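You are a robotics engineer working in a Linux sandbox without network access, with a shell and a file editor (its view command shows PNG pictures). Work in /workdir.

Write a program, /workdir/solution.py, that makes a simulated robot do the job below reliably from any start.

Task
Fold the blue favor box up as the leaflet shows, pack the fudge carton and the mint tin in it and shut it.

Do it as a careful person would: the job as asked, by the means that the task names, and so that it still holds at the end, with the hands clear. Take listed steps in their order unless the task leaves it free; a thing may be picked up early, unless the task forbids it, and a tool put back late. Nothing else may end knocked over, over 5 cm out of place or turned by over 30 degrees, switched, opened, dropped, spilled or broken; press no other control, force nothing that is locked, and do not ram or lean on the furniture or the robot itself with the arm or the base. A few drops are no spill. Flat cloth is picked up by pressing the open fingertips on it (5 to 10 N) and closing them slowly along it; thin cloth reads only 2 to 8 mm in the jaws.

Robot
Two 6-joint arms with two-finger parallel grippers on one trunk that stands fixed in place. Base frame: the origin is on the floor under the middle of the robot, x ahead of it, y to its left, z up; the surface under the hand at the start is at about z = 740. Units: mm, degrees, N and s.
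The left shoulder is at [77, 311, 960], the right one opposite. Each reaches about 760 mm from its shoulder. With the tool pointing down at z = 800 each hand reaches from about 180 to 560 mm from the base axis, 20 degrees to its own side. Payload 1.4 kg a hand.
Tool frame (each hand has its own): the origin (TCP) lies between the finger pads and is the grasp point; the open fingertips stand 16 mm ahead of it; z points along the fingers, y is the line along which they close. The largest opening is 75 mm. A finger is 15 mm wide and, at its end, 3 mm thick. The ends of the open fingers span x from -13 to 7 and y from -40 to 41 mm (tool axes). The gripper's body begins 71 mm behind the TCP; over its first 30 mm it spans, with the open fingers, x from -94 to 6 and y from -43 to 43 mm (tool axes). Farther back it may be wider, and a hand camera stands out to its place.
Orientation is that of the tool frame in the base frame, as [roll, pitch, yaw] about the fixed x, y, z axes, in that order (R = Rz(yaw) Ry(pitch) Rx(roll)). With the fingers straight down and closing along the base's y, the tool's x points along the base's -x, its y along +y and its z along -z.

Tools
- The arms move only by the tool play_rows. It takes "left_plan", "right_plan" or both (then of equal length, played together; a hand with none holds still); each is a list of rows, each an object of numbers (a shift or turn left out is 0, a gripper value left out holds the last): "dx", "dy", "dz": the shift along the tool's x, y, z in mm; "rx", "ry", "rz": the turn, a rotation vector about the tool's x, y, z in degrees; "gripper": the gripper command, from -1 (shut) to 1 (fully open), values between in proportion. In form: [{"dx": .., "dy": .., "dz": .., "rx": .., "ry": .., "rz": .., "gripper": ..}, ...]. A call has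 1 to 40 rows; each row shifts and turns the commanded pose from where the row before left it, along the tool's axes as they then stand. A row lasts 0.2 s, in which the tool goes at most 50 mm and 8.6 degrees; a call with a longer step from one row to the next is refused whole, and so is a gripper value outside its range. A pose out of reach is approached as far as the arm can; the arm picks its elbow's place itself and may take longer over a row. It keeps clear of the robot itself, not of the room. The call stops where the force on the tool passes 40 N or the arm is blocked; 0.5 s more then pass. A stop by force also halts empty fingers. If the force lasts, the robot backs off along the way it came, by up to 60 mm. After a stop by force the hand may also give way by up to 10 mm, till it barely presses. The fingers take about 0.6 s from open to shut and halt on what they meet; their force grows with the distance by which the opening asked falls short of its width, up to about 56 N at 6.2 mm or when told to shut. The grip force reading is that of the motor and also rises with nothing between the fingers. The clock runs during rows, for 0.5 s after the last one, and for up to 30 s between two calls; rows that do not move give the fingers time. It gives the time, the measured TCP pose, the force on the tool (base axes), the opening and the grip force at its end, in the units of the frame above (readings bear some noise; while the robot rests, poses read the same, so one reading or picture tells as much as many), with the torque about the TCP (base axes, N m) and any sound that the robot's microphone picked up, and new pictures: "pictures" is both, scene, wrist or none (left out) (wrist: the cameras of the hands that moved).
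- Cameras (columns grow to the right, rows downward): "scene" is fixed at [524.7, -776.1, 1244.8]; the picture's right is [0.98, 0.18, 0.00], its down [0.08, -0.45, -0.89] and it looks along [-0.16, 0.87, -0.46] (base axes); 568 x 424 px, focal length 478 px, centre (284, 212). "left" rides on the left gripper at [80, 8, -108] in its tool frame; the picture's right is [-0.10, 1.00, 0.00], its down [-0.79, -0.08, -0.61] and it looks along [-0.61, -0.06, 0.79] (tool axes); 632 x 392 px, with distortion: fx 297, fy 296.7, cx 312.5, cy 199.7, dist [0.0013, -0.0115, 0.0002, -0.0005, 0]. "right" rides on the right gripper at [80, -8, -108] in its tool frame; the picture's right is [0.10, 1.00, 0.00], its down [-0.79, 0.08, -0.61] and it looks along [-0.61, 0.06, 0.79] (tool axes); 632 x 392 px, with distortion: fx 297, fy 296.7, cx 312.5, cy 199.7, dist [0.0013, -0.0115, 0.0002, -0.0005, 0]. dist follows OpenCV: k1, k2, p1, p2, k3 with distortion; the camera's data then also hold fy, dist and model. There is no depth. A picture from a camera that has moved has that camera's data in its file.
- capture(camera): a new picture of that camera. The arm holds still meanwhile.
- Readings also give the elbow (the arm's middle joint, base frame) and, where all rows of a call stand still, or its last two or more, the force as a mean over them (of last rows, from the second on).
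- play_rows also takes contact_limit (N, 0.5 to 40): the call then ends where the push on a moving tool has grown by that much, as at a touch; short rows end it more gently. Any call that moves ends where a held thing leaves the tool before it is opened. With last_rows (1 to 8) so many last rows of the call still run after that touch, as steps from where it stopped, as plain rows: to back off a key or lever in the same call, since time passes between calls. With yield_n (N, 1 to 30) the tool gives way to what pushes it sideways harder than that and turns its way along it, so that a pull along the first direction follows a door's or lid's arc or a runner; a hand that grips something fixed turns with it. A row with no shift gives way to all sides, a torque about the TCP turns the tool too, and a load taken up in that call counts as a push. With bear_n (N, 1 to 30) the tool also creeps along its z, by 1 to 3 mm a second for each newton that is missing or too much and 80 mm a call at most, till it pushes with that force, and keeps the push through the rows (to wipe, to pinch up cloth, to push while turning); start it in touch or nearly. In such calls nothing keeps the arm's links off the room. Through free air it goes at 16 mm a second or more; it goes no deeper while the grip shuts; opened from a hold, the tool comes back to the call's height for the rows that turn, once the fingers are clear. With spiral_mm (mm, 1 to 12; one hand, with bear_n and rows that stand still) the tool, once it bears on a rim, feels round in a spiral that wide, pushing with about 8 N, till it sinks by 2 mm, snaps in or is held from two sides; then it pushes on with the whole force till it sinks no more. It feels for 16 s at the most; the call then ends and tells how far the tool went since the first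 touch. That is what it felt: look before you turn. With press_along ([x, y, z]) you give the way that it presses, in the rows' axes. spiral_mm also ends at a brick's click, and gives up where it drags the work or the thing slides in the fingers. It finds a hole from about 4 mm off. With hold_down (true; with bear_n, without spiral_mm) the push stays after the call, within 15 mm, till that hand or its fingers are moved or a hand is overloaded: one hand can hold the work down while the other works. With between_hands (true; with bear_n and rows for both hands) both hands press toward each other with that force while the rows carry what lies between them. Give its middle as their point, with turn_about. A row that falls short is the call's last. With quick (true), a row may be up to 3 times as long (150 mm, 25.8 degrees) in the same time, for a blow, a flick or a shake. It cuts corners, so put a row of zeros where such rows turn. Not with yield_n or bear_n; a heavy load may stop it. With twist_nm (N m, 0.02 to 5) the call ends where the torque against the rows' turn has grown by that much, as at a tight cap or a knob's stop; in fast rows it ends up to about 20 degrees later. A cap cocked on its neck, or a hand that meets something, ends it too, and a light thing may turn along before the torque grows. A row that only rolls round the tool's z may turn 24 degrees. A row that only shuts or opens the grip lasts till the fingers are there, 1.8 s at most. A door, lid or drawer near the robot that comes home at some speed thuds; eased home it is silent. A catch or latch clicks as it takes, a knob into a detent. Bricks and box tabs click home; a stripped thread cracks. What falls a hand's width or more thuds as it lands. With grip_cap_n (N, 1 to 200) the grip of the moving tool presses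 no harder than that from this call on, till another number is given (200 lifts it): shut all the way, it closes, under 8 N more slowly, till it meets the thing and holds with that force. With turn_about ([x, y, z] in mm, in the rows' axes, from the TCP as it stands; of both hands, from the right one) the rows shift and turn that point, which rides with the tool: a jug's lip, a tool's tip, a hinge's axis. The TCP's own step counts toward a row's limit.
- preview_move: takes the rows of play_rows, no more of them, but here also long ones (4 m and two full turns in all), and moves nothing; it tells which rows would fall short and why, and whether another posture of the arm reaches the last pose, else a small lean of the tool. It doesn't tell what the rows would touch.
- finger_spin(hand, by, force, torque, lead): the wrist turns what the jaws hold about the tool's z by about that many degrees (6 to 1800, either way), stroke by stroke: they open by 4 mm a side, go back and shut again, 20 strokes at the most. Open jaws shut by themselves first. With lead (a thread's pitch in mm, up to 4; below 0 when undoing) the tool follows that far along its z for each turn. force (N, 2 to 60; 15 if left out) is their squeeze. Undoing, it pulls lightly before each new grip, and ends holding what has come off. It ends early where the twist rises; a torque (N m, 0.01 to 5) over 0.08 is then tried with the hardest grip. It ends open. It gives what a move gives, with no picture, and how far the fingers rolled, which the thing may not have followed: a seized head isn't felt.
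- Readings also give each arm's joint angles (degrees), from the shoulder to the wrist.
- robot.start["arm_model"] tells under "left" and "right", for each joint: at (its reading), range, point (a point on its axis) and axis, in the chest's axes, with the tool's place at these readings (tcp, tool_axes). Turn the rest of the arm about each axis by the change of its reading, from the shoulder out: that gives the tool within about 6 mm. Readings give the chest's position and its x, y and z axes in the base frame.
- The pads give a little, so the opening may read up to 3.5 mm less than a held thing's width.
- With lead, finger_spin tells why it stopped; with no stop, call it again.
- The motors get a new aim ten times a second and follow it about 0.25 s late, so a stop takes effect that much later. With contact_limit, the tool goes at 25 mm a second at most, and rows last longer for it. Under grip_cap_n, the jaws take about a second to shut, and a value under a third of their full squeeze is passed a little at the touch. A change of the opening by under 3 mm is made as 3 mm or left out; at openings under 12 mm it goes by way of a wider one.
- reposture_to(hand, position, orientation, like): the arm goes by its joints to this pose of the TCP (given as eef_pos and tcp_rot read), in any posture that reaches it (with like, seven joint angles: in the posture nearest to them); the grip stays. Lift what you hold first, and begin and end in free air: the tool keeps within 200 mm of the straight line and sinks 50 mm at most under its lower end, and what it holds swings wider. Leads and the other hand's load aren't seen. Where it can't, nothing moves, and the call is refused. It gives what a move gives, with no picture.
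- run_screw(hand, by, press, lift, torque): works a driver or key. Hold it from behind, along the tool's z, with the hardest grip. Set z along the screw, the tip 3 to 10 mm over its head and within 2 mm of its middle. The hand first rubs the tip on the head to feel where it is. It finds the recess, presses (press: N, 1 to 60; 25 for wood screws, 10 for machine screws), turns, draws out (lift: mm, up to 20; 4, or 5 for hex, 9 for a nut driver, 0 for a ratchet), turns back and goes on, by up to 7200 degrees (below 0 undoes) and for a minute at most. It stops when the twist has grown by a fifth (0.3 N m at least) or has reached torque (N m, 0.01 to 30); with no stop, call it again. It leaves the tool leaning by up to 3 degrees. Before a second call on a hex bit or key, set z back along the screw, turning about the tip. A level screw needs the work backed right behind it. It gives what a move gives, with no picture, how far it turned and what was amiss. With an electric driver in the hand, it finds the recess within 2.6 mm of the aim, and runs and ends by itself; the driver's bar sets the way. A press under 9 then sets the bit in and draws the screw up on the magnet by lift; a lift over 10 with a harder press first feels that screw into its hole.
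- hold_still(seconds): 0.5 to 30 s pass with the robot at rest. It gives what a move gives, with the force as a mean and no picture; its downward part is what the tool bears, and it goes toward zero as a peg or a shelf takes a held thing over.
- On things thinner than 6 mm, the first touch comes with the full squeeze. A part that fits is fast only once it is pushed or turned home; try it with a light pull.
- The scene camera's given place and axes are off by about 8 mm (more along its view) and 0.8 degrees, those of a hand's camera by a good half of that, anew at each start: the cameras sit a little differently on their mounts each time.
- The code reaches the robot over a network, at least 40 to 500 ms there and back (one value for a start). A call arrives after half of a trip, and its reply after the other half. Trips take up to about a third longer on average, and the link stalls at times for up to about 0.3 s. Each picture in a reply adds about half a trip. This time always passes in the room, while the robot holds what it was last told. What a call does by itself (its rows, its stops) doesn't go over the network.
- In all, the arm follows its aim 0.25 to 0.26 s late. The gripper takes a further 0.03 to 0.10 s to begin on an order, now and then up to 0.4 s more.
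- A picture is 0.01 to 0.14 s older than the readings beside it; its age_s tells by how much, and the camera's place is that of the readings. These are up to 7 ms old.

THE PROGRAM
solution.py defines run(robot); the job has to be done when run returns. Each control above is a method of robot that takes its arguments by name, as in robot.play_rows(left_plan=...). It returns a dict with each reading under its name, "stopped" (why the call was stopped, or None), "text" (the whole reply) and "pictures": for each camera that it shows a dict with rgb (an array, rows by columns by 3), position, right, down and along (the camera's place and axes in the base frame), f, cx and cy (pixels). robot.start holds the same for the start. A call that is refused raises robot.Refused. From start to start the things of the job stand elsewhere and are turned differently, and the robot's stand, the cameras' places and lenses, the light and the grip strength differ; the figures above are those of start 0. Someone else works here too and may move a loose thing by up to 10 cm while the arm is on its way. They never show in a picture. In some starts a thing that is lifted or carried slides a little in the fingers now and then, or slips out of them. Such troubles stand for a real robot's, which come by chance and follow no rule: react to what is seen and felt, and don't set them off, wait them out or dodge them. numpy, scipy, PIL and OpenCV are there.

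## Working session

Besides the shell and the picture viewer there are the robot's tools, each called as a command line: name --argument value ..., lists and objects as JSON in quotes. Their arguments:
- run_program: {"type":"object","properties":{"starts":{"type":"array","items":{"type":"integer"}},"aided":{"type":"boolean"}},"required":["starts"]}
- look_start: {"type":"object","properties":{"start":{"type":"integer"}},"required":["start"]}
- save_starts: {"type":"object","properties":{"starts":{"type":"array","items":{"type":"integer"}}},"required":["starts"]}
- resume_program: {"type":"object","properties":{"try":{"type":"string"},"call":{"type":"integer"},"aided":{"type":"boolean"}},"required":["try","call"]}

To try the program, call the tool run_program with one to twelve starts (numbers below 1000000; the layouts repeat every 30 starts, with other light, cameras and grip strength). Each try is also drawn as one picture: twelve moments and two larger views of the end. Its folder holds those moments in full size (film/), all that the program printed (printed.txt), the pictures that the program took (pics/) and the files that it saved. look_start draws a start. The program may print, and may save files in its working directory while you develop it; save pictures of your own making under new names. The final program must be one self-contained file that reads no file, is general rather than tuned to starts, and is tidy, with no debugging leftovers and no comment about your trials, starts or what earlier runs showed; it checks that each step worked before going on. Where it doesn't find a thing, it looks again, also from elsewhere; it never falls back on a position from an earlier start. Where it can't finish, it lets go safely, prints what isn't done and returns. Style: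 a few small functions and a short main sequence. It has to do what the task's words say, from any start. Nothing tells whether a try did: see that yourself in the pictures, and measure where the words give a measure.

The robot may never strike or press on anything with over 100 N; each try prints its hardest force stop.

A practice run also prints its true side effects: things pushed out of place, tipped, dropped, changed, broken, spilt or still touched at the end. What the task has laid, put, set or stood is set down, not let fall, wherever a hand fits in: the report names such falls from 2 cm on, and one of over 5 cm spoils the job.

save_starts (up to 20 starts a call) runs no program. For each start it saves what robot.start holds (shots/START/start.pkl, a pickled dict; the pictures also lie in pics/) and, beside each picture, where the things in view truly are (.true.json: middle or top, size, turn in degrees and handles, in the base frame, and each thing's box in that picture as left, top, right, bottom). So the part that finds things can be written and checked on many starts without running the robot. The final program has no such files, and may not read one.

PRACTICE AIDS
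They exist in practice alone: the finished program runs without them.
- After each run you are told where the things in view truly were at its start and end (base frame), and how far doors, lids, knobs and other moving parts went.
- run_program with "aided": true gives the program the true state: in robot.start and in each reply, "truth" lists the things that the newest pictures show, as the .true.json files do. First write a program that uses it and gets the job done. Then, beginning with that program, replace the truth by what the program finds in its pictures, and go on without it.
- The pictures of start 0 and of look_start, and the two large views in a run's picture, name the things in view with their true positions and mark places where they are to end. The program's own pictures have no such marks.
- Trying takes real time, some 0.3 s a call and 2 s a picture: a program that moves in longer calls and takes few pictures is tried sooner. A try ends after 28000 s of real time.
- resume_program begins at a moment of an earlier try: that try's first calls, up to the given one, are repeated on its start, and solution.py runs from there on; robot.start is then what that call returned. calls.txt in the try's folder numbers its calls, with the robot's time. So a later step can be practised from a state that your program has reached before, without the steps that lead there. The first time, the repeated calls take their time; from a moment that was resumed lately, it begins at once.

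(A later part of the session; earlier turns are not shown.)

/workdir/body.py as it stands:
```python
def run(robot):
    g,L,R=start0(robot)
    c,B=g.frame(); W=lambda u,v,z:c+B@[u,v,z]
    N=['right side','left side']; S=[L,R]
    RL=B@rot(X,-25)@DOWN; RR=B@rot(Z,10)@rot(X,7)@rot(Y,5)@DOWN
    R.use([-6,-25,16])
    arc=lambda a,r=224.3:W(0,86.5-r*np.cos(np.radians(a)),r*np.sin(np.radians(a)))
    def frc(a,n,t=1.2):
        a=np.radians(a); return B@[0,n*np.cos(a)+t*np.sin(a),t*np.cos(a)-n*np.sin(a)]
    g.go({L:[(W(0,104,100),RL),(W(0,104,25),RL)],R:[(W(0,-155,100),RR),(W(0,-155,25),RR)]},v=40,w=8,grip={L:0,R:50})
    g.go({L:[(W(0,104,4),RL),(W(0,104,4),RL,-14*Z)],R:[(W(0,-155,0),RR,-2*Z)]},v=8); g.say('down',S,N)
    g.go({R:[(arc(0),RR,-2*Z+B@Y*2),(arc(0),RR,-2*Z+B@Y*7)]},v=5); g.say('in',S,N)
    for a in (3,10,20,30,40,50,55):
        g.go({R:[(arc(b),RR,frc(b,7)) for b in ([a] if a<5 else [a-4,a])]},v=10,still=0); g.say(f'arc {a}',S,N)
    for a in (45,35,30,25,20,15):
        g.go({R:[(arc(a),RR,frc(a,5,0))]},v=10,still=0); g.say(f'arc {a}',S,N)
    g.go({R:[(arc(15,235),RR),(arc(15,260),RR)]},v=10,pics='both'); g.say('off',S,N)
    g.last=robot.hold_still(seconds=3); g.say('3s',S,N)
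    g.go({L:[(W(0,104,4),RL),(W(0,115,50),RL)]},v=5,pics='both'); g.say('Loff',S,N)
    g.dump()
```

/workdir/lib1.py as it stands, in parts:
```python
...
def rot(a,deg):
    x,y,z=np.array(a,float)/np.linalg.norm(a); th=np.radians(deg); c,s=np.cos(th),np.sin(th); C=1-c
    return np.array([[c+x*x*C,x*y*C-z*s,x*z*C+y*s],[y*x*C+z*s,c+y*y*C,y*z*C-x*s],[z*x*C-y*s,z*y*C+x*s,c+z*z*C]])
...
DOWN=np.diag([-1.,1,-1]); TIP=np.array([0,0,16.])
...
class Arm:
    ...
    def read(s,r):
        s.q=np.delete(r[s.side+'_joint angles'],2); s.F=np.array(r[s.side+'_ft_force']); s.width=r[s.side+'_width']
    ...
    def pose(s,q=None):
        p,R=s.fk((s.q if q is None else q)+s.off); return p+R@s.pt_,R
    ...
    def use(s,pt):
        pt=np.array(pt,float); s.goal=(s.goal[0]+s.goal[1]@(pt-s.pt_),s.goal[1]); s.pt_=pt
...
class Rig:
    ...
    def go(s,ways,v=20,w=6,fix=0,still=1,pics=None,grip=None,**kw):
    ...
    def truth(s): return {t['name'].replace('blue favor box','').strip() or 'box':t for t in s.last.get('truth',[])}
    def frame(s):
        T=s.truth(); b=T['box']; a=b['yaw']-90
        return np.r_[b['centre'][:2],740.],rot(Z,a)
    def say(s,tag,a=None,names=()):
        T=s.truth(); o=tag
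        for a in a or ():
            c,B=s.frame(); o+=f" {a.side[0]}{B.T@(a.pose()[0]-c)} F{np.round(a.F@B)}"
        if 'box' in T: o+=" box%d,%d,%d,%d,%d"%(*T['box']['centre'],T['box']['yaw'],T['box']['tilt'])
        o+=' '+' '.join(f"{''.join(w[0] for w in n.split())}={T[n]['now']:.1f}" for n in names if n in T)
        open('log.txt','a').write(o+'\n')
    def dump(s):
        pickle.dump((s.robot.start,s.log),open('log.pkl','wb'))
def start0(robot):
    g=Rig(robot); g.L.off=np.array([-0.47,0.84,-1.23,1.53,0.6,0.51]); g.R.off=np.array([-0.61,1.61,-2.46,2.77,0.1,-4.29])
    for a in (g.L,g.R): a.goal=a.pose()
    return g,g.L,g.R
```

run_program --starts '[0]' --aided true

```text
start 0: the program ran to its end; ended at 35 s after 19 calls; force stops 0; side effects: none; picture: runs/020_start0/film.png
truly, at the start (base frame, mm): blue favor box middle [403.0, -22.0, 741.0], turned 106.0 degrees; fudge carton middle [449.0, 230.0, 749.0], turned -125.0 degrees; blue favor box inside top [401.0, -22.0, 743.0], turned 106.0 degrees; mint tin middle [407.0, -253.0, 749.0], turned -165.0 degrees; blue favor box left lid wing middle [264.0, -165.0, 741.0], turned to 0.0 degrees (shut 90.0, open 0.0); blue favor box left back ear middle [349.0, -153.0, 741.0], turned to 0.0 degrees (shut 90.0, open 0.0); blue favor box lid middle [240.0, -67.0, 741.0], turned to -0.0 degrees (shut 90.0, open 0.0); blue favor box back wall middle [319.0, -45.0, 741.0], turned to -0.0 degrees (shut 90.0, open 0.0); blue favor box left side middle [433.0, -130.0, 741.0], turned to -0.0 degrees (shut 90.0, open 0.0); blue favor box lid flap middle [165.0, -88.0, 741.0], turned to -0.0 degrees (shut 90.0, open 0.0); blue favor box right lid wing middle [210.0, 29.0, 741.0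], turned to 0.0 degrees (shut 90.0, open 0.0); blue favor box left front ear middle [517.0, -106.0, 741.0], turned to -0.0 degrees (shut 90.0, open 0.0); blue favor box right back ear middle [289.0, 63.0, 741.0], turned to 0.0 degrees (shut 90.0, open 0.0); blue favor box front wall middle [487.0, 1.0, 741.0], turned to -0.0 degrees (shut 90.0, open 0.0); blue favor box right side middle [373.0, 86.0, 741.0], turned to -0.0 degrees (shut 90.0, open 0.0); blue favor box wall top middle [515.0, 9.0, 741.0], turned to -0.0 degrees (shut 90.0, open 0.0)
truly, at the end (base frame, mm): blue favor box middle [403.0, -23.0, 741.0], turned 106.0 degrees; fudge carton middle [449.0, 230.0, 749.0], turned -125.0 degrees; blue favor box inside top [402.0, -23.0, 743.0], turned 106.0 degrees; mint tin middle [407.0, -253.0, 749.0], turned -165.0 degrees; blue favor box right side middle [373.0, 85.0, 742.0], turned to 2.1 degrees (shut 90.0, open 0.0); blue favor box left side middle [433.0, -131.0, 742.0], turned to 0.5 degrees (shut 90.0, open 0.0); blue favor box right back ear middle [290.0, 62.0, 743.0], turned to 0.2 degrees (shut 90.0, open 0.0); blue favor box right front ear middle [457.0, 109.0, 742.0], turned to 0.1 degrees (shut 90.0, open 0.0); blue favor box left back ear middle [350.0, -154.0, 742.0], turned to -0.0 degrees (shut 90.0, open 0.0); blue favor box left front ear middle [518.0, -107.0, 742.0], turned to -0.0 degrees (shut 90.0, open 0.0); blue favor box back wall middle [319.0, -46.0, 742.0], turned to 0.0 degrees (shut 90.0, open 0.0); blue favor box front wall middle [487.0, 1.0, 742.0], turned to 0.1 degrees (shut 90.0, open 0.0); blue favor box right lid wing middle [210.0, 28.0, 742.0], turned to -0.2 degrees (shut 90.0, open 0.0); blue favor box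 wall top middle [515.0, 8.0, 742.0], turned to -0.0 degrees (shut 90.0, open 0.0); blue favor box left lid wing middle [264.0, -166.0, 742.0], turned to -0.0 degrees (shut 90.0, open 0.0); blue favor box inner wall middle [543.0, 16.0, 742.0], turned to -0.0 degrees (shut 90.0, open 0.0)
truly, parts that move: blue favor box left lid wing turns from 90 (shut) to 0 (open) degrees: 0 at the start, 0 to 0 on the way, -0 at the end; blue favor box left back ear turns from 90 (shut) to 0 (open) degrees: 0 at the start, 0 to 0 on the way, -0 at the end; blue favor box lid turns from 90 (shut) to 0 (open) degrees: -0 at the start, -0 to 0.2 on the way, 0.2 at the end; blue favor box back wall turns from 90 (shut) to 0 (open) degrees: -0 at the start, -0 to 3.6 on the way, 0 at the end; blue favor box left side turns from 90 (shut) to 0 (open) degrees: -0 at the start, -0 to 10.6 on the way, 0.5 at the end; blue favor box lid flap turns from 90 (shut) to 0 (open) degrees: -0 at the start, -0 to -0 on the way, -0 at the end; blue favor box right lid wing turns from 90 (shut) to 0 (open) degrees: 0 at the start, -0.2 to 4.9 on the way, -0.2 at the end; blue favor box left front ear turns from 90 (shut) to 0 (open) degrees: -0 at the start, -0 to -0 on the way, -0 at the end
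```

```bash
cd /workdir && cat $(ls -d runs/* | tail -1)/log.txt | cut -c1-720
```

```text
down l[ -8.4 109.6  -0. ] F[ 1.  1. 20.] r[   2.8 -156.8   -3.2] F[1. 1. 6.] box403,-22,741,105,0 rs=-0.0 ls=-0.0
in l[ -8.6 109.4   0.1] F[-0.  2. 20.] r[   4.1 -134.1   -3.1] F[-3. -7.  3.] box403,-22,741,105,0 rs=-0.0 ls=-0.0
arc 3 l[ -8.6 109.4   0.1] F[ 1.  3. 21.] r[   3.3 -134.2    9.3] F[ 0. -7. -4.] box403,-22,745,105,2 rs=2.3 ls=0.2
arc 10 l[ -6.4 109.8   0.3] F[-1.  2. 21.] r[   0.7 -131.4   33.8] F[-0. -8. -3.] box403,-22,754,106,8 rs=8.0 ls=2.8
arc 20 l[ -6.3 106.6   0.3] F[ 0.  3. 20.] r[   1.5 -125.8   69.9] F[ 1. -8. -2.] box402,-19,765,106,16 rs=15.5 ls=10.6
arc 30 l[ -6.  110.3   0.4] F[ 0.  3. 20.] r[ -0.2 -66.5 100. ] F[-1.  0. -3.] box403,-23,742,106,0 rs=0.1 ls=0.5
arc 40 l[ -6.  110.3   0.4] F[ 1.  3. 21.] r[  5.  -46.4 134.4] F[-10.  -3.  -2.] box403,-23,742,106,0 rs=0.1 ls=0.5
IK right [422.1 -88.6 901.3] 10 [30.8 50.8 46.  84.  82.6  7.9]
IK right [418.9 -77.4 911.8] 35 [32.1 53.2 38.7 84.  82.5  9.2]
arc 50 l[ -6.6 110.7   0.1] F[-0.  3. 19.] r[ 26.8 -14.1 154.9] F[-12.  -4.  -3.] box403,-23,742,106,0 rs=0.1 ls=0.5
IK right [418.1 -74.5 914.3] 44 [32.5 54.2 36.2 84.  82.5  9.6]
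IK right [414.6 -62.5 923.7] 98 [33.9 62.5 15.3 84.  82.3 11.1]
arc 55 l[ -6.9 110.9  -0.5] F[-0.  3. 21.] r[ 83.4  25.3 177.1] F[-6. -3. -2.] box403,-23,742,106,0 rs=0.1 ls=0.5
IK right [422.9 -91.3 898.6] 5 [30.4 50.4 47.4 84.  82.6  7.5]
arc 45 l[ -7.1 110.7  -0.3] F[ 1.  3. 20.] r[ -3. -53. 139.] F[11.  3.  1.] box403,-23,742,106,0 rs=0.1 ls=0.5
arc 35 l[ -6.3 110.8  -0.3] F[ 0.  3. 20.] r[ -0.  -75.2 111.9] F[10.  3. -0.] box403,-23,742,106,0 rs=0.1 ls=0.5
arc 30 l[ -6.3 110.8  -0.3] F[-0.  2. 21.] r[  0.6 -82.5  99.1] F[ 9.  2. -0.] box403,-23,742,106,0 rs=0.1 ls=0.5
arc 25 l[ -6.3 110.8  -0.3] F[-0.  3. 21.] r[  0.4 -93.7  82.9] F[1. 2. 1.] box403,-23,742,106,0 rs=0.1 ls=0.5
arc 20 l[ -6.5 110.7  -0.1] F[ 1.  3. 20.] r[  0.4 -99.8  68.5] F[0. 0. 3.] box403,-23,742,106,0 rs=0.1 ls=0.5
arc 15 l[ -6.5 110.7  -0.1] F[ 1.  2. 20.] r[   2.1 -104.6   55. ] F[-0.  1.  3.] box403,-23,742,106,0 rs=0.1 ls=0.5
off l[ -6.5 110.7  -0.1] F[ 1.  2. 22.] r[  -6.1 -165.7   57. ] F[ 4.  0. -2.] box403,-23,742,106,0 rs=0.1 ls=0.5
3s l[ -6.5 110.7  -0.1] F[ 1.  2. 22.] r[  -6.1 -165.7   57. ] F[ 4.  0. -2.] box403,-23,742,106,0 rs=0.1 ls=0.5
Loff l[ -1.4 113.9  50.4] F[-1. -0. -3.] r[  -5.7 -165.8   57.7] F[ 4.  1. -2.] box403,-23,741,106,0 rs=2.1 ls=0.5
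```

```bash
cd /workdir && python3 - <<'EOF'
s=open('body.py').read()
a=s.index("    g.go({R:[(arc(0),RR,-2*Z+B@Y*2)")
s=s[:a]+'''    g.go({R:[(arc(0),RR,-2*Z+B@Y*2),(arc(0),RR,-2*Z+B@Y*7)]},v=5,pics='wrist'); g.say('in',S,N)
    for a in (3,8,13,18,21,24,27):
        g.go({R:[(arc(a),RR,frc(a,7))]},v=10,still=1,pics='wrist'); g.say(f'arc {a}',S,N)
    g.dump()
'''
open('body.py','w').write(s)
EOF
cat lib1.py body.py > solution.py
```

```text
(no output)
```

run_program --starts '[0]' --aided true

```text
start 0: the program ran to its end; ended at 17 s after 10 calls; force stops 0; side effects: fv box right side is still touched; picture: runs/021_start0/film.png
truly, at the start (base frame, mm): blue favor box middle [403.0, -22.0, 741.0], turned 106.0 degrees; fudge carton middle [449.0, 230.0, 749.0], turned -125.0 degrees; blue favor box inside top [401.0, -22.0, 743.0], turned 106.0 degrees; mint tin middle [407.0, -253.0, 749.0], turned -165.0 degrees; blue favor box left lid wing middle [264.0, -165.0, 741.0], turned to 0.0 degrees (shut 90.0, open 0.0); blue favor box left back ear middle [349.0, -153.0, 741.0], turned to 0.0 degrees (shut 90.0, open 0.0); blue favor box lid middle [240.0, -67.0, 741.0], turned to -0.0 degrees (shut 90.0, open 0.0); blue favor box back wall middle [319.0, -45.0, 741.0], turned to -0.0 degrees (shut 90.0, open 0.0); blue favor box left side middle [433.0, -130.0, 741.0], turned to -0.0 degrees (shut 90.0, open 0.0); blue favor box lid flap middle [165.0, -88.0, 741.0], turned to -0.0 degrees (shut 90.0, open 0.0); blue favor box right lid wing middle [210.0, 29.0, 741.0], turned to 0.0 degrees (shut 90.0, open 0.0); blue favor box left front ear middle [517.0, -106.0, 741.0], turned to -0.0 degrees (shut 90.0, open 0.0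); blue favor box right back ear middle [289.0, 63.0, 741.0], turned to 0.0 degrees (shut 90.0, open 0.0); blue favor box front wall middle [487.0, 1.0, 741.0], turned to -0.0 degrees (shut 90.0, open 0.0); blue favor box right side middle [373.0, 86.0, 741.0], turned to -0.0 degrees (shut 90.0, open 0.0); blue favor box wall top middle [515.0, 9.0, 741.0], turned to -0.0 degrees (shut 90.0, open 0.0)
truly, at the end (base frame, mm): blue favor box middle [403.0, -23.0, 742.0], turned 106.0 degrees; fudge carton middle [449.0, 230.0, 749.0], turned -125.0 degrees; blue favor box inside top [402.0, -23.0, 743.0], turned 106.0 degrees; mint tin middle [407.0, -253.0, 749.0], turned -165.0 degrees; blue favor box right side middle [373.0, 85.0, 741.0], turned to 0.0 degrees (shut 90.0, open 0.0); blue favor box right back ear middle [290.0, 62.0, 742.0], turned to 0.2 degrees (shut 90.0, open 0.0); blue favor box right front ear middle [458.0, 109.0, 742.0], turned to 0.1 degrees (shut 90.0, open 0.0); blue favor box left side middle [434.0, -131.0, 742.0], turned to 1.8 degrees (shut 90.0, open 0.0); blue favor box back wall middle [319.0, -46.0, 742.0], turned to 0.2 degrees (shut 90.0, open 0.0); blue favor box left back ear middle [350.0, -154.0, 743.0], turned to 0.3 degrees (shut 90.0, open 0.0); blue favor box front wall middle [487.0, 1.0, 742.0], turned to 0.1 degrees (shut 90.0, open 0.0); blue favor box left front ear middle [518.0, -107.0, 742.0], turned to -0.2 degrees (shut 90.0, open 0.0); blue favor box right lid wing middle [211.0, 28.0, 742.0], turned to 1.5 degrees (shut 90.0, open 0.0); blue favor box wall top middle [515.0, 8.0, 742.0], turned to -0.0 degrees (shut 90.0, open 0.0); blue favor box inner wall middle [543.0, 16.0, 742.0], turned to -0.0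 degrees (shut 90.0, open 0.0); blue favor box lid middle [240.0, -68.0, 742.0], turned to -0.4 degrees (shut 90.0, open 0.0)
truly, parts that move: blue favor box left lid wing turns from 90 (shut) to 0 (open) degrees: 0 at the start, 0 to 0 on the way, -0 at the end; blue favor box left back ear turns from 90 (shut) to 0 (open) degrees: 0 at the start, 0 to 0.3 on the way, 0.3 at the end; blue favor box lid turns from 90 (shut) to 0 (open) degrees: -0 at the start, -0.4 to -0 on the way, -0.4 at the end; blue favor box back wall turns from 90 (shut) to 0 (open) degrees: -0 at the start, -0 to 3.8 on the way, 0.2 at the end; blue favor box left side turns from 90 (shut) to 0 (open) degrees: -0 at the start, -0 to 13.9 on the way, 1.8 at the end; blue favor box lid flap turns from 90 (shut) to 0 (open) degrees: -0 at the start, -0 to -0 on the way, -0 at the end; blue favor box right lid wing turns from 90 (shut) to 0 (open) degrees: 0 at the start, 0 to 9.3 on the way, 1.5 at the end; blue favor box left front ear turns from 90 (shut) to 0 (open) degrees: -0 at the start, -0.2 to -0 on the way, -0.2 at the end
```

```bash
cd /workdir && D=$(ls -d runs/* | tail -1); cat $D/log.txt | cut -c1-720; python3 - <<EOF
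import glob,cv2,numpy as np
f=sorted(glob.glob('$D/pics/*right.png'))[-8:]
ims=[cv2.resize(cv2.convertScaleAbs(cv2.imread(x)[125:215,240:310],alpha=1.6),None,fx=4.5,fy=4.5,interpolation=cv2.INTER_CUBIC) for x in f]
cv2.imwrite('v/a.png',np.vstack([np.hstack(ims[:4]),np.hstack(ims[4:])]))
EOF
```

```text
down l[ -8.9 110.5   0.2] F[ 0.  2. 20.] r[   3.1 -155.9   -3.2] F[3. 0. 6.] box403,-23,741,105,0 rs=-0.0 ls=-0.0
in l[ -8.9 110.5   0.2] F[ 0.  4. 22.] r[   4.1 -132.9   -2.7] F[-6. -8.  3.] box403,-23,741,105,0 rs=-0.0 ls=-0.0
arc 3 l[ -8.4 110.9   0.2] F[ 0.  2. 21.] r[   3.8 -133.5   11.5] F[ 3. -6. -3.] box403,-23,746,105,3 rs=2.7 ls=0.3
arc 8 l[ -8.9 109.7   0.3] F[ 1.  3. 21.] r[   3.1 -133.    26.1] F[ 1. -7. -2.] box403,-22,751,105,6 rs=6.2 ls=2.0
arc 13 l[ -9.1 108.7   0.3] F[ 1.  4. 20.] r[   2.9 -130.7   45.1] F[-0. -7. -2.] box403,-21,757,105,11 rs=10.5 ls=4.0
arc 18 l[ -6.5 107.6  -0.2] F[ 1.  3. 21.] r[   1.3 -127.9   62. ] F[ 0. -7. -3.] box402,-20,763,106,14 rs=14.2 ls=7.2
arc 21 l[ -6.8 106.6  -0.2] F[ 0.  2. 21.] r[   0.9 -125.    71.5] F[ 0. -7. -3.] box402,-19,765,106,16 rs=15.9 ls=11.0
arc 24 l[ -7.1 105.7  -0.2] F[ 0.  3. 21.] r[   1.  -122.    81.8] F[ 0. -8. -4.] box402,-18,768,106,18 rs=18.0 ls=13.9
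arc 27 l[ -6.8 110.6  -0.1] F[ 0.  4. 21.] r[ -1.9 -72.   91.9] F[ 0. -0. -3.] box403,-23,742,106,0 rs=0.0 ls=1.8
```

View /workdir/v/a.png

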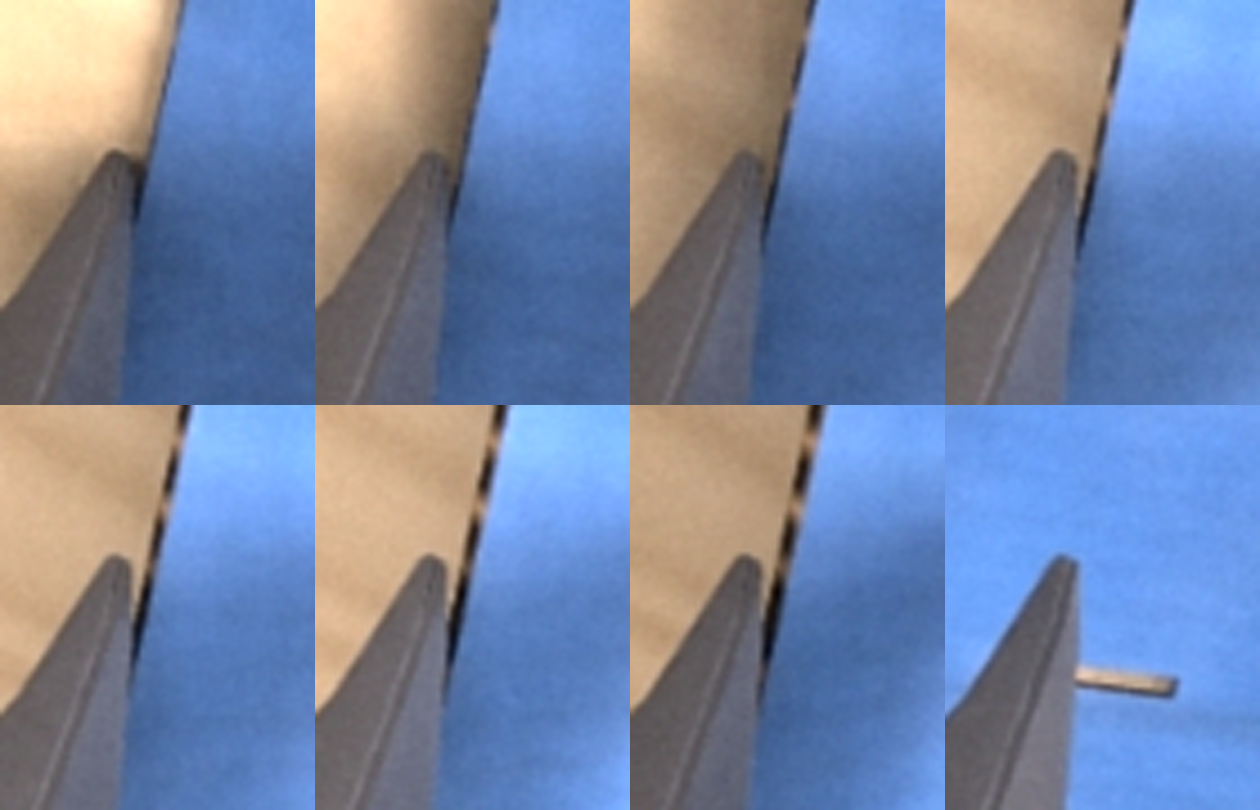

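```bash
cd /workdir && cat > body.py <<'EOF'
def run(robot):
    g,L,R=start0(robot)
    c,B=g.frame(); W=lambda u,v,z:c+B@[u,v,z]
    N=['right side','left side']; S={L:1,R:-1}
    Rf=lambda s,th=0:B@rot(X,-s*th)@DOWN
    arc=lambda s,a,r=51.3:W(0,s*(86.5+r*np.cos(np.radians(a))),r*np.sin(np.radians(a)))
    def frc(s,a,n):
        t=min(3,a/4); a=np.radians(a); return B@[0,-s*(n*np.cos(a)+t*np.sin(a)),t*np.cos(a)-n*np.sin(a)]
    both=lambda f,**k:g.go({a:f(s) for a,s in S.items()},**k)
    for a,s in S.items(): a.use([0,-s*3,16])
    both(lambda s:[(W(0,s*155,100),Rf(s)),(W(0,s*155,25),Rf(s))],v=40,w=8,grip={L:0,R:0})
    both(lambda s:[(W(0,s*155,0),Rf(s),-2*Z)],v=8); g.say('down',S,N)
    both(lambda s:[(arc(s,0),Rf(s),-2*Z-B@Y*s*2),(arc(s,0),Rf(s),-2*Z-B@Y*s*12)],v=5,pics='wrist'); g.say('in',S,N)
    for a,th in ((7,0),(15,0),(22,0),(30,0),(40,0),(50,0),(60,0)):
        both(lambda s:[(arc(s,a),Rf(s,th),frc(s,a,12))],v=5,still=0,pics='wrist'); g.say(f'arc {a}',S,N)
    both(lambda s:[(arc(s,60,55),Rf(s)),(arc(s,60,80),Rf(s))],v=10); g.say('off',S,N)
    g.last=robot.hold_still(seconds=5); g.say('5s',S,N)
    g.dump()
EOF
cat lib1.py body.py > solution.py
```

```text
(no output)
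```

run_program --starts '[0]' --aided true

```text
start 0: the program ran to its end; ended at 23 s after 12 calls; force stops 0; side effects: none; picture: runs/022_start0/film.png
truly, at the start (base frame, mm): blue favor box middle [403.0, -22.0, 741.0], turned 106.0 degrees; fudge carton middle [449.0, 230.0, 749.0], turned -125.0 degrees; blue favor box inside top [401.0, -22.0, 743.0], turned 106.0 degrees; mint tin middle [407.0, -253.0, 749.0], turned -165.0 degrees; blue favor box left lid wing middle [264.0, -165.0, 741.0], turned to 0.0 degrees (shut 90.0, open 0.0); blue favor box left back ear middle [349.0, -153.0, 741.0], turned to 0.0 degrees (shut 90.0, open 0.0); blue favor box lid middle [240.0, -67.0, 741.0], turned to -0.0 degrees (shut 90.0, open 0.0); blue favor box back wall middle [319.0, -45.0, 741.0], turned to -0.0 degrees (shut 90.0, open 0.0); blue favor box left side middle [433.0, -130.0, 741.0], turned to -0.0 degrees (shut 90.0, open 0.0); blue favor box lid flap middle [165.0, -88.0, 741.0], turned to -0.0 degrees (shut 90.0, open 0.0); blue favor box right lid wing middle [210.0, 29.0, 741.0], turned to 0.0 degrees (shut 90.0, open 0.0); blue favor box left front ear middle [517.0, -106.0, 741.0], turned to -0.0 degrees (shut 90.0, open 0.0); blue favor box right back ear middle [289.0, 63.0, 741.0], turned to 0.0 degrees (shut 90.0, open 0.0); blue favor box front wall middle [487.0, 1.0, 741.0], turned to -0.0 degrees (shut 90.0, open 0.0); blue favor box right side middle [373.0, 86.0, 741.0], turned to -0.0 degrees (shut 90.0, open 0.0); blue favor box wall top middle [515.0, 9.0, 741.0], turned to -0.0 degrees (shut 90.0, open 0.0)
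truly, at the end (base frame, mm): blue favor box middle [400.0, -22.0, 742.0], turned 106.0 degrees; fudge carton middle [449.0, 230.0, 749.0], turned -125.0 degrees; blue favor box inside top [398.0, -22.0, 743.0], turned 106.0 degrees; mint tin middle [407.0, -253.0, 749.0], turned -165.0 degrees; blue favor box left side middle [431.0, -129.0, 742.0], turned to -0.6 degrees (shut 90.0, open 0.0); blue favor box right side middle [369.0, 86.0, 742.0], turned to -0.5 degrees (shut 90.0, open 0.0); blue favor box right back ear middle [285.0, 62.0, 742.0], turned to 0.0 degrees (shut 90.0, open 0.0); blue favor box left front ear middle [515.0, -105.0, 742.0], turned to 0.1 degrees (shut 90.0, open 0.0); blue favor box left back ear middle [347.0, -153.0, 742.0], turned to 0.0 degrees (shut 90.0, open 0.0); blue favor box right front ear middle [453.0, 110.0, 742.0], turned to 0.0 degrees (shut 90.0, open 0.0); blue favor box front wall middle [484.0, 3.0, 742.0], turned to 0.0 degrees (shut 90.0, open 0.0); blue favor box back wall middle [316.0, -46.0, 742.0], turned to -0.2 degrees (shut 90.0, open 0.0); blue favor box wall top middle [511.0, 11.0, 742.0], turned to -0.0 degrees (shut 90.0, open 0.0); blue favor box right lid wing middle [207.0, 27.0, 742.0], turned to 0.1 degrees (shut 90.0, open 0.0); blue favor box left lid wing middle [262.0, -166.0, 742.0], turned to 0.0 degrees (shut 90.0, open 0.0); blue favor box inner wall middle [539.0, 18.0, 742.0], turned to -0.0 degrees (shut 90.0, open 0.0)
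truly, parts that move: blue favor box left lid wing turns from 90 (shut) to 0 (open) degrees: 0 at the start, 0 to 0 on the way, 0 at the end; blue favor box left back ear turns from 90 (shut) to 0 (open) degrees: 0 at the start, 0 to 0 on the way, 0 at the end; blue favor box lid turns from 90 (shut) to 0 (open) degrees: -0 at the start, -0 to -0 on the way, -0 at the end; blue favor box back wall turns from 90 (shut) to 0 (open) degrees: -0 at the start, -0.2 to -0 on the way, -0.2 at the end; blue favor box left side turns from 90 (shut) to 0 (open) degrees: -0 at the start, -0.6 to 13.8 on the way, -0.6 at the end; blue favor box lid flap turns from 90 (shut) to 0 (open) degrees: -0 at the start, -0 to -0 on the way, -0 at the end; blue favor box right lid wing turns from 90 (shut) to 0 (open) degrees: 0 at the start, 0 to 0.1 on the way, 0.1 at the end; blue favor box left front ear turns from 90 (shut) to 0 (open) degrees: -0 at the start, -0 to 0.1 on the way, 0.1 at the end
```

```bash
cd /workdir && D=$(ls -d runs/* | tail -1); cat $D/log.txt | cut -c1-720
```

```text
down l[ -4.4 157.5  -1.2] F[1. 0. 9.] r[  -2.8 -157.1   -3.6] F[1. 1. 6.] box403,-22,741,106,0 rs=-0.0 ls=-0.0
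in l[ -1.5 130.3   0.5] F[-4. 17.  4.] r[  -1.2 -132.4   -1.6] F[ -7. -11.   1.] box399,-13,741,107,0 rs=-0.0 ls=0.0
arc 7 l[ -2.5 130.5   2.6] F[-1. 13. -4.] r[   0.4 -132.1    3.2] F[ -0. -11.  -3.] box400,-14,742,106,0 rs=1.0 ls=2.9
arc 15 l[ -2.4 129.9   5.5] F[-0. 14. -4.] r[  -0.2 -131.2    7.8] F[  1. -12.  -3.] box400,-15,742,106,0 rs=3.6 ls=8.2
arc 22 l[ -2.5 129.2   8.9] F[ 0. 14. -5.] r[  -0.8 -131.3    9.6] F[  0. -13.  -3.] box400,-15,742,106,0 rs=7.6 ls=10.2
arc 30 l[ -2.4 129.7  12.3] F[-1. 14. -4.] r[   0.4 -129.2   13.8] F[ -1. -12.  -3.] box399,-17,742,106,0 rs=11.8 ls=13.8
arc 40 l[16.5 58.4 44.6] F[ 1. -1. -2.] r[ -6.7 -61.8  20.1] F[-0.  0. -4.] box400,-22,742,106,0 rs=-0.5 ls=-0.6
arc 50 l[18.6 53.3 48.1] F[-1.  3. -2.] r[ -6.4 -59.5  21.5] F[-0.  0. -3.] box400,-22,742,106,0 rs=-0.5 ls=-0.6
arc 60 l[10.6 58.1 37.3] F[-3.  6.  0.] r[ -4.6 -59.   24.3] F[-1. -0. -3.] box400,-22,742,106,0 rs=-0.5 ls=-0.6
off l[ -4.6 121.9  66.7] F[ 4. -4. -2.] r[   1.  -119.5   64.8] F[-1.  1. -3.] box400,-22,742,106,0 rs=-0.5 ls=-0.6
5s l[ -4.6 121.9  66.7] F[ 4. -4. -2.] r[   1.  -119.5   64.8] F[-1.  1. -3.] box400,-22,742,106,0 rs=-0.5 ls=-0.6
```

```bash
cd /workdir && cat > body.py <<'EOF'
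def run(robot):
    g,L,R=start0(robot)
    c,B=g.frame(); W=lambda u,v,z:c+B@[u,v,z]
    N=['right side','left side']; S=[L,R]
    RL=B@rot(X,-35)@DOWN; RR=lambda t:B@rot(Z,5)@rot(X,t)@rot(Y,3)@DOWN
    R.use([-6,-22,16])
    arc=lambda a,r=51.3:W(0,-86.5-r*np.cos(np.radians(a)),r*np.sin(np.radians(a)))
    def frc(a,n):
        t=2+min(3,a/7); a=np.radians(a); return B@[0,n*np.cos(a)+t*np.sin(a),t*np.cos(a)-n*np.sin(a)]
    g.go({L:[(W(0,50,100),RL),(W(0,50,25),RL)],R:[(W(0,-155,100),RR(6)),(W(0,-155,25),RR(6))]},v=40,w=8,grip={L:0,R:44})
    g.go({L:[(W(0,50,4),RL),(W(0,50,4),RL,-14*Z)],R:[(W(0,-155,0),RR(6),-2*Z)]},v=8); g.say('down',S,N)
    g.go({R:[(arc(0),RR(6),-2*Z+B@Y*2),(arc(0),RR(6),-2*Z+B@Y*9)]},v=5); g.say('in',S,N)
    for a in (8,16,24,32,40,48,56):
        g.go({R:[(arc(a),RR(6-a*.45),frc(a,9))]},v=10,still=0); g.say(f'arc {a}',S,N)
    g.go({R:[(arc(56,55),RR(-15)),(arc(56,80),RR(0))]},v=10,pics='both'); g.say('off',S,N)
    g.last=robot.hold_still(seconds=3); g.say('3s',S,N)
    g.go({L:[(W(0,50,4),RL),(W(0,70,70),RL)]},v=10); g.say('Loff',S,N)
    g.dump()
EOF
cat lib1.py body.py > solution.py
```

```text
(no output)
```

run_program --starts '[0]' --aided true

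```text
start 0: the program ran to its end; ended at 24 s after 13 calls; force stops 0; side effects: none; picture: runs/023_start0/film.png
truly, at the start (base frame, mm): blue favor box middle [403.0, -22.0, 741.0], turned 106.0 degrees; fudge carton middle [449.0, 230.0, 749.0], turned -125.0 degrees; blue favor box inside top [401.0, -22.0, 743.0], turned 106.0 degrees; mint tin middle [407.0, -253.0, 749.0], turned -165.0 degrees; blue favor box left lid wing middle [264.0, -165.0, 741.0], turned to 0.0 degrees (shut 90.0, open 0.0); blue favor box left back ear middle [349.0, -153.0, 741.0], turned to 0.0 degrees (shut 90.0, open 0.0); blue favor box lid middle [240.0, -67.0, 741.0], turned to -0.0 degrees (shut 90.0, open 0.0); blue favor box back wall middle [319.0, -45.0, 741.0], turned to -0.0 degrees (shut 90.0, open 0.0); blue favor box left side middle [433.0, -130.0, 741.0], turned to -0.0 degrees (shut 90.0, open 0.0); blue favor box lid flap middle [165.0, -88.0, 741.0], turned to -0.0 degrees (shut 90.0, open 0.0); blue favor box right lid wing middle [210.0, 29.0, 741.0], turned to 0.0 degrees (shut 90.0, open 0.0); blue favor box left front ear middle [517.0, -106.0, 741.0], turned to -0.0 degrees (shut 90.0, open 0.0); blue favor box right back ear middle [289.0, 63.0, 741.0], turned to 0.0 degrees (shut 90.0, open 0.0); blue favor box front wall middle [487.0, 1.0, 741.0], turned to -0.0 degrees (shut 90.0, open 0.0); blue favor box right side middle [373.0, 86.0, 741.0], turned to -0.0 degrees (shut 90.0, open 0.0); blue favor box wall top middle [515.0, 9.0, 741.0], turned to -0.0 degrees (shut 90.0, open 0.0)
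truly, at the end (base frame, mm): blue favor box middle [403.0, -23.0, 741.0], turned 105.0 degrees; fudge carton middle [449.0, 230.0, 749.0], turned -125.0 degrees; blue favor box inside top [402.0, -24.0, 743.0], turned 105.0 degrees; mint tin middle [407.0, -253.0, 749.0], turned -165.0 degrees; blue favor box left side middle [432.0, -128.0, 755.0], turned to 30.7 degrees (shut 90.0, open 0.0); blue favor box right side middle [373.0, 85.0, 742.0], turned to 0.1 degrees (shut 90.0, open 0.0); blue favor box left back ear middle [348.0, -151.0, 755.0], turned to 0.0 degrees (shut 90.0, open 0.0); blue favor box left front ear middle [516.0, -105.0, 755.0], turned to -0.0 degrees (shut 90.0, open 0.0); blue favor box right back ear middle [290.0, 62.0, 742.0], turned to 0.1 degrees (shut 90.0, open 0.0); blue favor box right front ear middle [458.0, 108.0, 742.0], turned to 0.0 degrees (shut 90.0, open 0.0); blue favor box back wall middle [319.0, -46.0, 742.0], turned to 0.0 degrees (shut 90.0, open 0.0); blue favor box front wall middle [487.0, 0.0, 742.0], turned to 0.0 degrees (shut 90.0, open 0.0); blue favor box wall top middle [515.0, 8.0, 742.0], turned to -0.0 degrees (shut 90.0, open 0.0); blue favor box left lid wing middle [264.0, -166.0, 742.0], turned to -0.0 degrees (shut 90.0, open 0.0); blue favor box right lid wing middle [211.0, 28.0, 742.0], turned to 0.0 degrees (shut 90.0, open 0.0); blue favor box inner wall middle [543.0, 15.0, 742.0], turned to -0.0 degrees (shut 90.0, open 0.0)
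truly, parts that move: blue favor box left lid wing turns from 90 (shut) to 0 (open) degrees: 0 at the start, 0 to 0 on the way, -0 at the end; blue favor box left back ear turns from 90 (shut) to 0 (open) degrees: 0 at the start, 0 to 0 on the way, 0 at the end; blue favor box lid turns from 90 (shut) to 0 (open) degrees: -0 at the start, -0 to -0 on the way, -0 at the end; blue favor box back wall turns from 90 (shut) to 0 (open) degrees: -0 at the start, -0 to 0.1 on the way, 0 at the end; blue favor box left side turns from 90 (shut) to 0 (open) degrees: -0 at the start, -0 to 65.2 on the way, 30.7 at the end; blue favor box lid flap turns from 90 (shut) to 0 (open) degrees: -0 at the start, -0 to -0 on the way, -0 at the end; blue favor box right lid wing turns from 90 (shut) to 0 (open) degrees: 0 at the start, 0 to 0 on the way, 0 at the end; blue favor box left front ear turns from 90 (shut) to 0 (open) degrees: -0 at the start, -0 to -0 on the way, -0 at the end
```

```bash
cd /workdir && D=$(ls -d runs/* | tail -1); cat $D/log.txt | cut -c1-720
```

```text
down l[-6.4 55.2 -0.2] F[ 1.  2. 20.] r[   1.4 -154.3   -3.3] F[1. 1. 6.] box403,-23,741,105,0 rs=0.0 ls=0.0
in l[-6.6 55.5 -0.2] F[ 0.  2. 19.] r[   3.  -132.8   -2.6] F[-3. -8.  4.] box403,-23,741,105,0 rs=0.1 ls=-0.0
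arc 8 l[-6.6 55.5 -0.2] F[ 1.  1. 20.] r[   2.8 -132.8    5.4] F[ 0. -9. -4.] box403,-23,741,105,0 rs=0.1 ls=5.4
arc 16 l[-6.8 55.4  0. ] F[-1.  3. 19.] r[   2.6 -131.2   10.5] F[ -0. -11.  -3.] box403,-23,741,105,0 rs=0.1 ls=11.9
arc 24 l[-6.8 55.4  0. ] F[-1.  4. 18.] r[   2.5 -129.9   13.7] F[  0. -10.  -4.] box403,-23,741,105,0 rs=0.1 ls=15.7
arc 32 l[-6.8 55.4  0. ] F[-0.  3. 19.] r[   2.9 -126.    22.3] F[ -0. -10.  -2.] box403,-23,741,105,0 rs=0.1 ls=26.9
arc 40 l[-6.8 55.4  0. ] F[-1.  2. 19.] r[   2.  -118.3   31.9] F[ -7. -11.   4.] box403,-23,741,105,0 rs=0.1 ls=42.8
arc 48 l[-7.1 55.6 -0.7] F[-1.  4. 19.] r[   2.  -111.9   37.6] F[ -7. -11.   5.] box403,-23,741,105,0 rs=0.1 ls=52.4
arc 56 l[-7.3 55.5 -0.5] F[-2.  2. 18.] r[   1.7 -102.6   43.5] F[ -8. -10.   7.] box403,-23,741,105,0 rs=0.1 ls=65.2
off l[-6.7 55.9 -0.5] F[-1.  3. 20.] r[   1.5 -131.5   59.7] F[ 7.  2. -2.] box403,-23,741,105,0 rs=0.1 ls=30.7
3s l[-6.7 55.9 -0.5] F[-1.  3. 20.] r[   1.5 -131.5   59.7] F[ 7.  2. -2.] box403,-23,741,105,0 rs=0.1 ls=30.7
Loff l[-4.3 72.3 67.8] F[ 3. -3. -2.] r[  -0.4 -131.8   59.6] F[ 4.  2. -2.] box403,-23,741,105,0 rs=0.1 ls=30.7
```

```bash
cd /workdir
python3 - <<'EOF'
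s=open('body.py').read()
s=s.replace("(W(0,70,70),RL)]},v=10); g.say('Loff',S,N)\n    g.dump()","""(W(0,70,70),RL),(W(0,280,120),RL)]},v=20); g.say('Loff',S,N)
    R.use([0,0,0])
    def at(a,r,t=None):
        t=90-a if t is None else t
        return (W(0,-86.5-r*np.cos(np.radians(a)),1.5+r*np.sin(np.radians(a))),B@rot(X,t)@DOWN)
    for top,hold in ((90,0),(90,10),(110,0),(130,0),(150,0)):
        c,B=g.frame(); a0=g.truth()['left side']['now']; t=min(50,90-a0)
        g.go({R:[at(a0,85,t),at(a0,38,t)]},v=10,grip={R:30}); g.say('at',[R],N)
        g.go({R:[at(a0,38,t)]},grip={R:0},still=3); g.say(f'grip {R.width}',[R],N)
        g.go({R:[at(a,38) for a in np.linspace(a0+10,top,8)]},still=2); g.say(f'top {top} tilt {np.degrees(np.arctan2(*(B.T@R.pose()[1][:,2])[1:]*[1,-1])):.1f} tq {g.last["right_wrist_torque"]@B}',[R],N)
        if hold: g.last=robot.hold_still(seconds=hold); g.say('held',[R],N)
        back=top*.6
        g.go({R:[at(a,38) for a in np.linspace(top,back,5)]},still=1); g.say('back',[R],N)
        g.go({R:[at(back,38)]},grip={R:40},still=3); g.go({R:[at(back,85)]},pics='scene'); g.say('free',[R],N)
    g.last=robot.hold_still(seconds=20); g.say('20s',[R],N)
    g.dump()""")
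open('body.py','w').write(s)
EOF
cat lib1.py body.py > solution.py
```

```text
(no output)
```

run_program --starts '[0]' --aided true

```text
start 0: the program ran to its end; ended at 128 s after 45 calls; force stops 0; side effects: none; picture: runs/024_start0/film.png
truly, at the start (base frame, mm): blue favor box middle [403.0, -22.0, 741.0], turned 106.0 degrees; fudge carton middle [449.0, 230.0, 749.0], turned -125.0 degrees; blue favor box inside top [401.0, -22.0, 743.0], turned 106.0 degrees; mint tin middle [407.0, -253.0, 749.0], turned -165.0 degrees; blue favor box left lid wing middle [264.0, -165.0, 741.0], turned to 0.0 degrees (shut 90.0, open 0.0); blue favor box left back ear middle [349.0, -153.0, 741.0], turned to 0.0 degrees (shut 90.0, open 0.0); blue favor box lid middle [240.0, -67.0, 741.0], turned to -0.0 degrees (shut 90.0, open 0.0); blue favor box back wall middle [319.0, -45.0, 741.0], turned to -0.0 degrees (shut 90.0, open 0.0); blue favor box left side middle [433.0, -130.0, 741.0], turned to -0.0 degrees (shut 90.0, open 0.0); blue favor box lid flap middle [165.0, -88.0, 741.0], turned to -0.0 degrees (shut 90.0, open 0.0); blue favor box right lid wing middle [210.0, 29.0, 741.0], turned to 0.0 degrees (shut 90.0, open 0.0); blue favor box left front ear middle [517.0, -106.0, 741.0], turned to -0.0 degrees (shut 90.0, open 0.0); blue favor box right back ear middle [289.0, 63.0, 741.0], turned to 0.0 degrees (shut 90.0, open 0.0); blue favor box front wall middle [487.0, 1.0, 741.0], turned to -0.0 degrees (shut 90.0, open 0.0); blue favor box right side middle [373.0, 86.0, 741.0], turned to -0.0 degrees (shut 90.0, open 0.0); blue favor box wall top middle [515.0, 9.0, 741.0], turned to -0.0 degrees (shut 90.0, open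 0.0)
truly, at the end (base frame, mm): blue favor box middle [418.0, -28.0, 742.0], turned 103.0 degrees; fudge carton middle [449.0, 230.0, 749.0], turned -125.0 degrees; blue favor box inside top [416.0, -29.0, 743.0], turned 103.0 degrees; mint tin middle [407.0, -253.0, 749.0], turned -165.0 degrees; blue favor box left side middle [438.0, -118.0, 767.0], turned to 77.8 degrees (shut 90.0, open 0.0); blue favor box left back ear middle [354.0, -138.0, 766.0], turned to -0.9 degrees (shut 90.0, open 0.0); blue favor box left front ear middle [524.0, -99.0, 766.0], turned to -1.1 degrees (shut 90.0, open 0.0); blue favor box back wall middle [333.0, -48.0, 742.0], turned to -0.1 degrees (shut 90.0, open 0.0); blue favor box front wall middle [503.0, -9.0, 742.0], turned to 0.7 degrees (shut 90.0, open 0.0); blue favor box wall top middle [531.0, -2.0, 742.0], turned to 0.7 degrees (shut 90.0, open 0.0); blue favor box inner wall middle [558.0, 4.0, 743.0], turned to 1.3 degrees (shut 90.0, open 0.0); blue favor box left lid wing middle [272.0, -165.0, 742.0], turned to 0.1 degrees (shut 90.0, open 0.0); blue favor box lid middle [253.0, -66.0, 742.0], turned to 0.1 degrees (shut 90.0, open 0.0); blue favor box right side middle [392.0, 81.0, 742.0], turned to 0.8 degrees (shut 90.0, open 0.0); blue favor box right back ear middle [308.0, 61.0, 742.0], turned to 0.9 degrees (shut 90.0, open 0.0); blue favor box right front ear middle [478.0, 100.0, 742.0], turned to 1.3 degrees (shut 90.0, open 0.0)
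truly, parts that move: blue favor box left lid wing turns from 90 (shut) to 0 (open) degrees: 0 at the start, 0 to 0.1 on the way, 0.1 at the end; blue favor box left back ear turns from 90 (shut) to 0 (open) degrees: 0 at the start, -8.1 to 0 on the way, -0.9 at the end; blue favor box lid turns from 90 (shut) to 0 (open) degrees: -0 at the start, -3.3 to 0.1 on the way, 0.1 at the end; blue favor box back wall turns from 90 (shut) to 0 (open) degrees: -0 at the start, -4.8 to 4.2 on the way, -0.1 at the end; blue favor box left side turns from 90 (shut) to 0 (open) degrees: -0 at the start, -0 to 140.5 on the way, 77.8 at the end; blue favor box lid flap turns from 90 (shut) to 0 (open) degrees: -0 at the start, -0 to -0 on the way, -0 at the end; blue favor box right lid wing turns from 90 (shut) to 0 (open) degrees: 0 at the start, 0 to 0 on the way, 0 at the end; blue favor box left front ear turns from 90 (shut) to 0 (open) degrees: -0 at the start, -7.8 to -0 on the way, -1.1 at the end
```

```bash
cd /workdir && D=$(ls -d runs/* | tail -1); tail -n +9 $D/log.txt | cut -c1-720
```

```text
arc 56 l[-7.3 55.5 -0.5] F[-2.  2. 18.] r[   1.7 -102.6   43.5] F[ -8. -10.   7.] box403,-23,741,105,0 rs=0.1 ls=65.2
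off l[-6.7 55.9 -0.5] F[-1.  3. 20.] r[   2.5 -132.3   60.7] F[ 8.  2. -2.] box403,-23,741,105,0 rs=0.1 ls=30.7
3s l[-6.7 55.9 -0.5] F[-1.  3. 20.] r[   2.5 -132.3   60.7] F[ 8.  2. -2.] box403,-23,741,105,0 rs=0.1 ls=30.7
Loff l[ -4.5 280.8 120. ] F[-0. -1. -2.] r[   0.6 -131.7   60.9] F[ 5.  2. -1.] box403,-23,741,105,0 rs=0.1 ls=30.7
at r[   1.3 -119.    23.1] F[ 5. -2. -2.] box403,-23,741,105,0 rs=0.1 ls=30.7
grip 2.0 r[   1.8 -119.9   24. ] F[ 3. -2. -0.] box403,-21,742,105,0 rs=0.5 ls=39.3
top 90 tilt 1.2 tq [ 0.2 -0.1  0.1] r[  1.5 -87.9  40.5] F[-7. -2.  1.] box400,-17,742,106,1 rs=0.7 ls=87.7
back r[   0.8 -113.7   32.3] F[-7.  2.  2.] box400,-21,743,106,1 rs=0.7 ls=53.4
free r[  -0.5 -141.    67.1] F[-0.  0. -3.] box400,-20,742,106,0 rs=0.7 ls=43.7
at r[   0.6 -111.6   26.6] F[ 0. -1.  2.] box400,-20,742,106,0 rs=0.7 ls=43.7
grip 2.0 r[   2.1 -115.8   26.4] F[-3.  1.  2.] box397,-16,743,106,1 rs=0.7 ls=42.5
top 90 tilt 0.8 tq [ 0.2 -0.1  0.1] r[  1.7 -88.2  39.8] F[-7. -2.  2.] box395,-15,743,107,1 rs=0.9 ls=87.6
held r[  0.7 -87.9  39.8] F[-7. -2.  2.] box396,-15,743,107,1 rs=0.9 ls=87.8
back r[   2.4 -112.8   31. ] F[-7.  2.  1.] box398,-19,742,106,1 rs=0.9 ls=53.6
free r[   2.7 -139.8   64.7] F[-0.  0. -4.] box398,-19,742,106,0 rs=0.9 ls=50.6
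at r[  -0.6 -110.7   29.1] F[ 0. -1.  2.] box398,-19,742,106,0 rs=0.9 ls=50.6
grip 2.0 r[  -0.9 -112.1   28. ] F[-1. -0.  2.] box397,-17,742,106,0 rs=0.9 ls=50.2
top 110 tilt -19.1 tq [ 0.2 -0.1  0. ] r[ -3.9 -73.3  37.7] F[-9. -4.  1.] box403,-13,742,106,0 rs=0.9 ls=108.0
back r[  -0.2 -105.    34.3] F[-0. -0.  3.] box401,-19,742,106,0 rs=0.9 ls=66.0
free r[  -1.3 -120.2   78.3] F[-0.  0. -3.] box400,-19,742,106,0 rs=0.9 ls=57.4
at r[   0.  -107.    32.1] F[ 0. -1.  2.] box400,-19,742,106,0 rs=0.9 ls=57.4
grip 2.0 r[  -1.6 -108.5   31. ] F[ 1. -1.  2.] box401,-17,742,106,0 rs=0.9 ls=57.1
top 130 tilt -39.3 tq [0.2 0.  0. ] r[ -6.  -60.7  32.1] F[-10.  -7.   3.] box406,-13,742,106,1 rs=0.9 ls=128.3
back r[  0.2 -95.4  38.8] F[ 7.  0. -1.] box403,-20,742,106,0 rs=0.9 ls=78.4
free r[  -2.7 -100.8   82.2] F[-1. -0. -3.] box403,-20,742,106,0 rs=0.9 ls=67.4
at r[  0.7 -99.9  34.3] F[ 1. -1.  2.] box403,-20,742,106,0 rs=0.9 ls=67.4
grip 2.0 r[   0.9 -102.1   33.9] F[-2. -1.  3.] box402,-18,742,106,0 rs=0.8 ls=67.3
IK right [418.9 -75.3 766.1] 72 [ 45.   96.1  14.   84.  132.   42.4]
IK right [417.8 -71.5 760.5] 67 [ 47.1  94.2  14.   84.  138.5  52.3]
top 150 tilt -53.6 tq [0.6 0.1 0.1] r[ -5.  -52.5  24. ] F[-8. -8. 13.] box453,-2,746,102,4 rs=0.8 ls=140.5
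IK right [417.8 -71.5 760.5] 67 [ 47.1  94.2  14.   84.  138.5  52.3]
IK right [419.4 -77.3 768.4] 75 [ 43.9  83.3  26.4  84.  128.9  40. ]
back r[  8.  -82.8  57. ] F[4. 1. 6.] box419,-31,763,102,12 rs=0.8 ls=93.6
free r[ -9.6 -79.6  80.7] F[ 0. -0. -3.] box418,-28,742,103,0 rs=0.8 ls=77.8
20s r[ -9.6 -79.6  80.7] F[ 0. -0. -3.] box418,-28,742,103,0 rs=0.8 ls=77.8
```

```bash
cd /workdir
python3 - <<'EOF'
s=open('body.py').read()
s=s.replace("((90,0),(90,10),(110,0),(130,0),(150,0))","((90,5),(90,15),(90,40),(90,90),(120,0),(120,30),(120,90))")
s=s.replace("if hold: g.last=robot.hold_still(seconds=hold); g.say('held',[R],N)","for i in range(0,hold,30): g.last=robot.hold_still(seconds=min(30,hold-i))\n        g.say(f'held {hold} '+str(g.last['time']),[R],N)")
s=s.replace("back=top*.6","back=top*.75").replace("g.say('at',[R],N)","").replace("g.say('back',[R],N)","").replace("g.say(f'grip {R.width}',[R],N)","").replace("grip={R:40},still=3","grip={R:60},still=3")
open('body.py','w').write(s)
EOF
cat lib1.py body.py > solution.py
```

```text
(no output)
```

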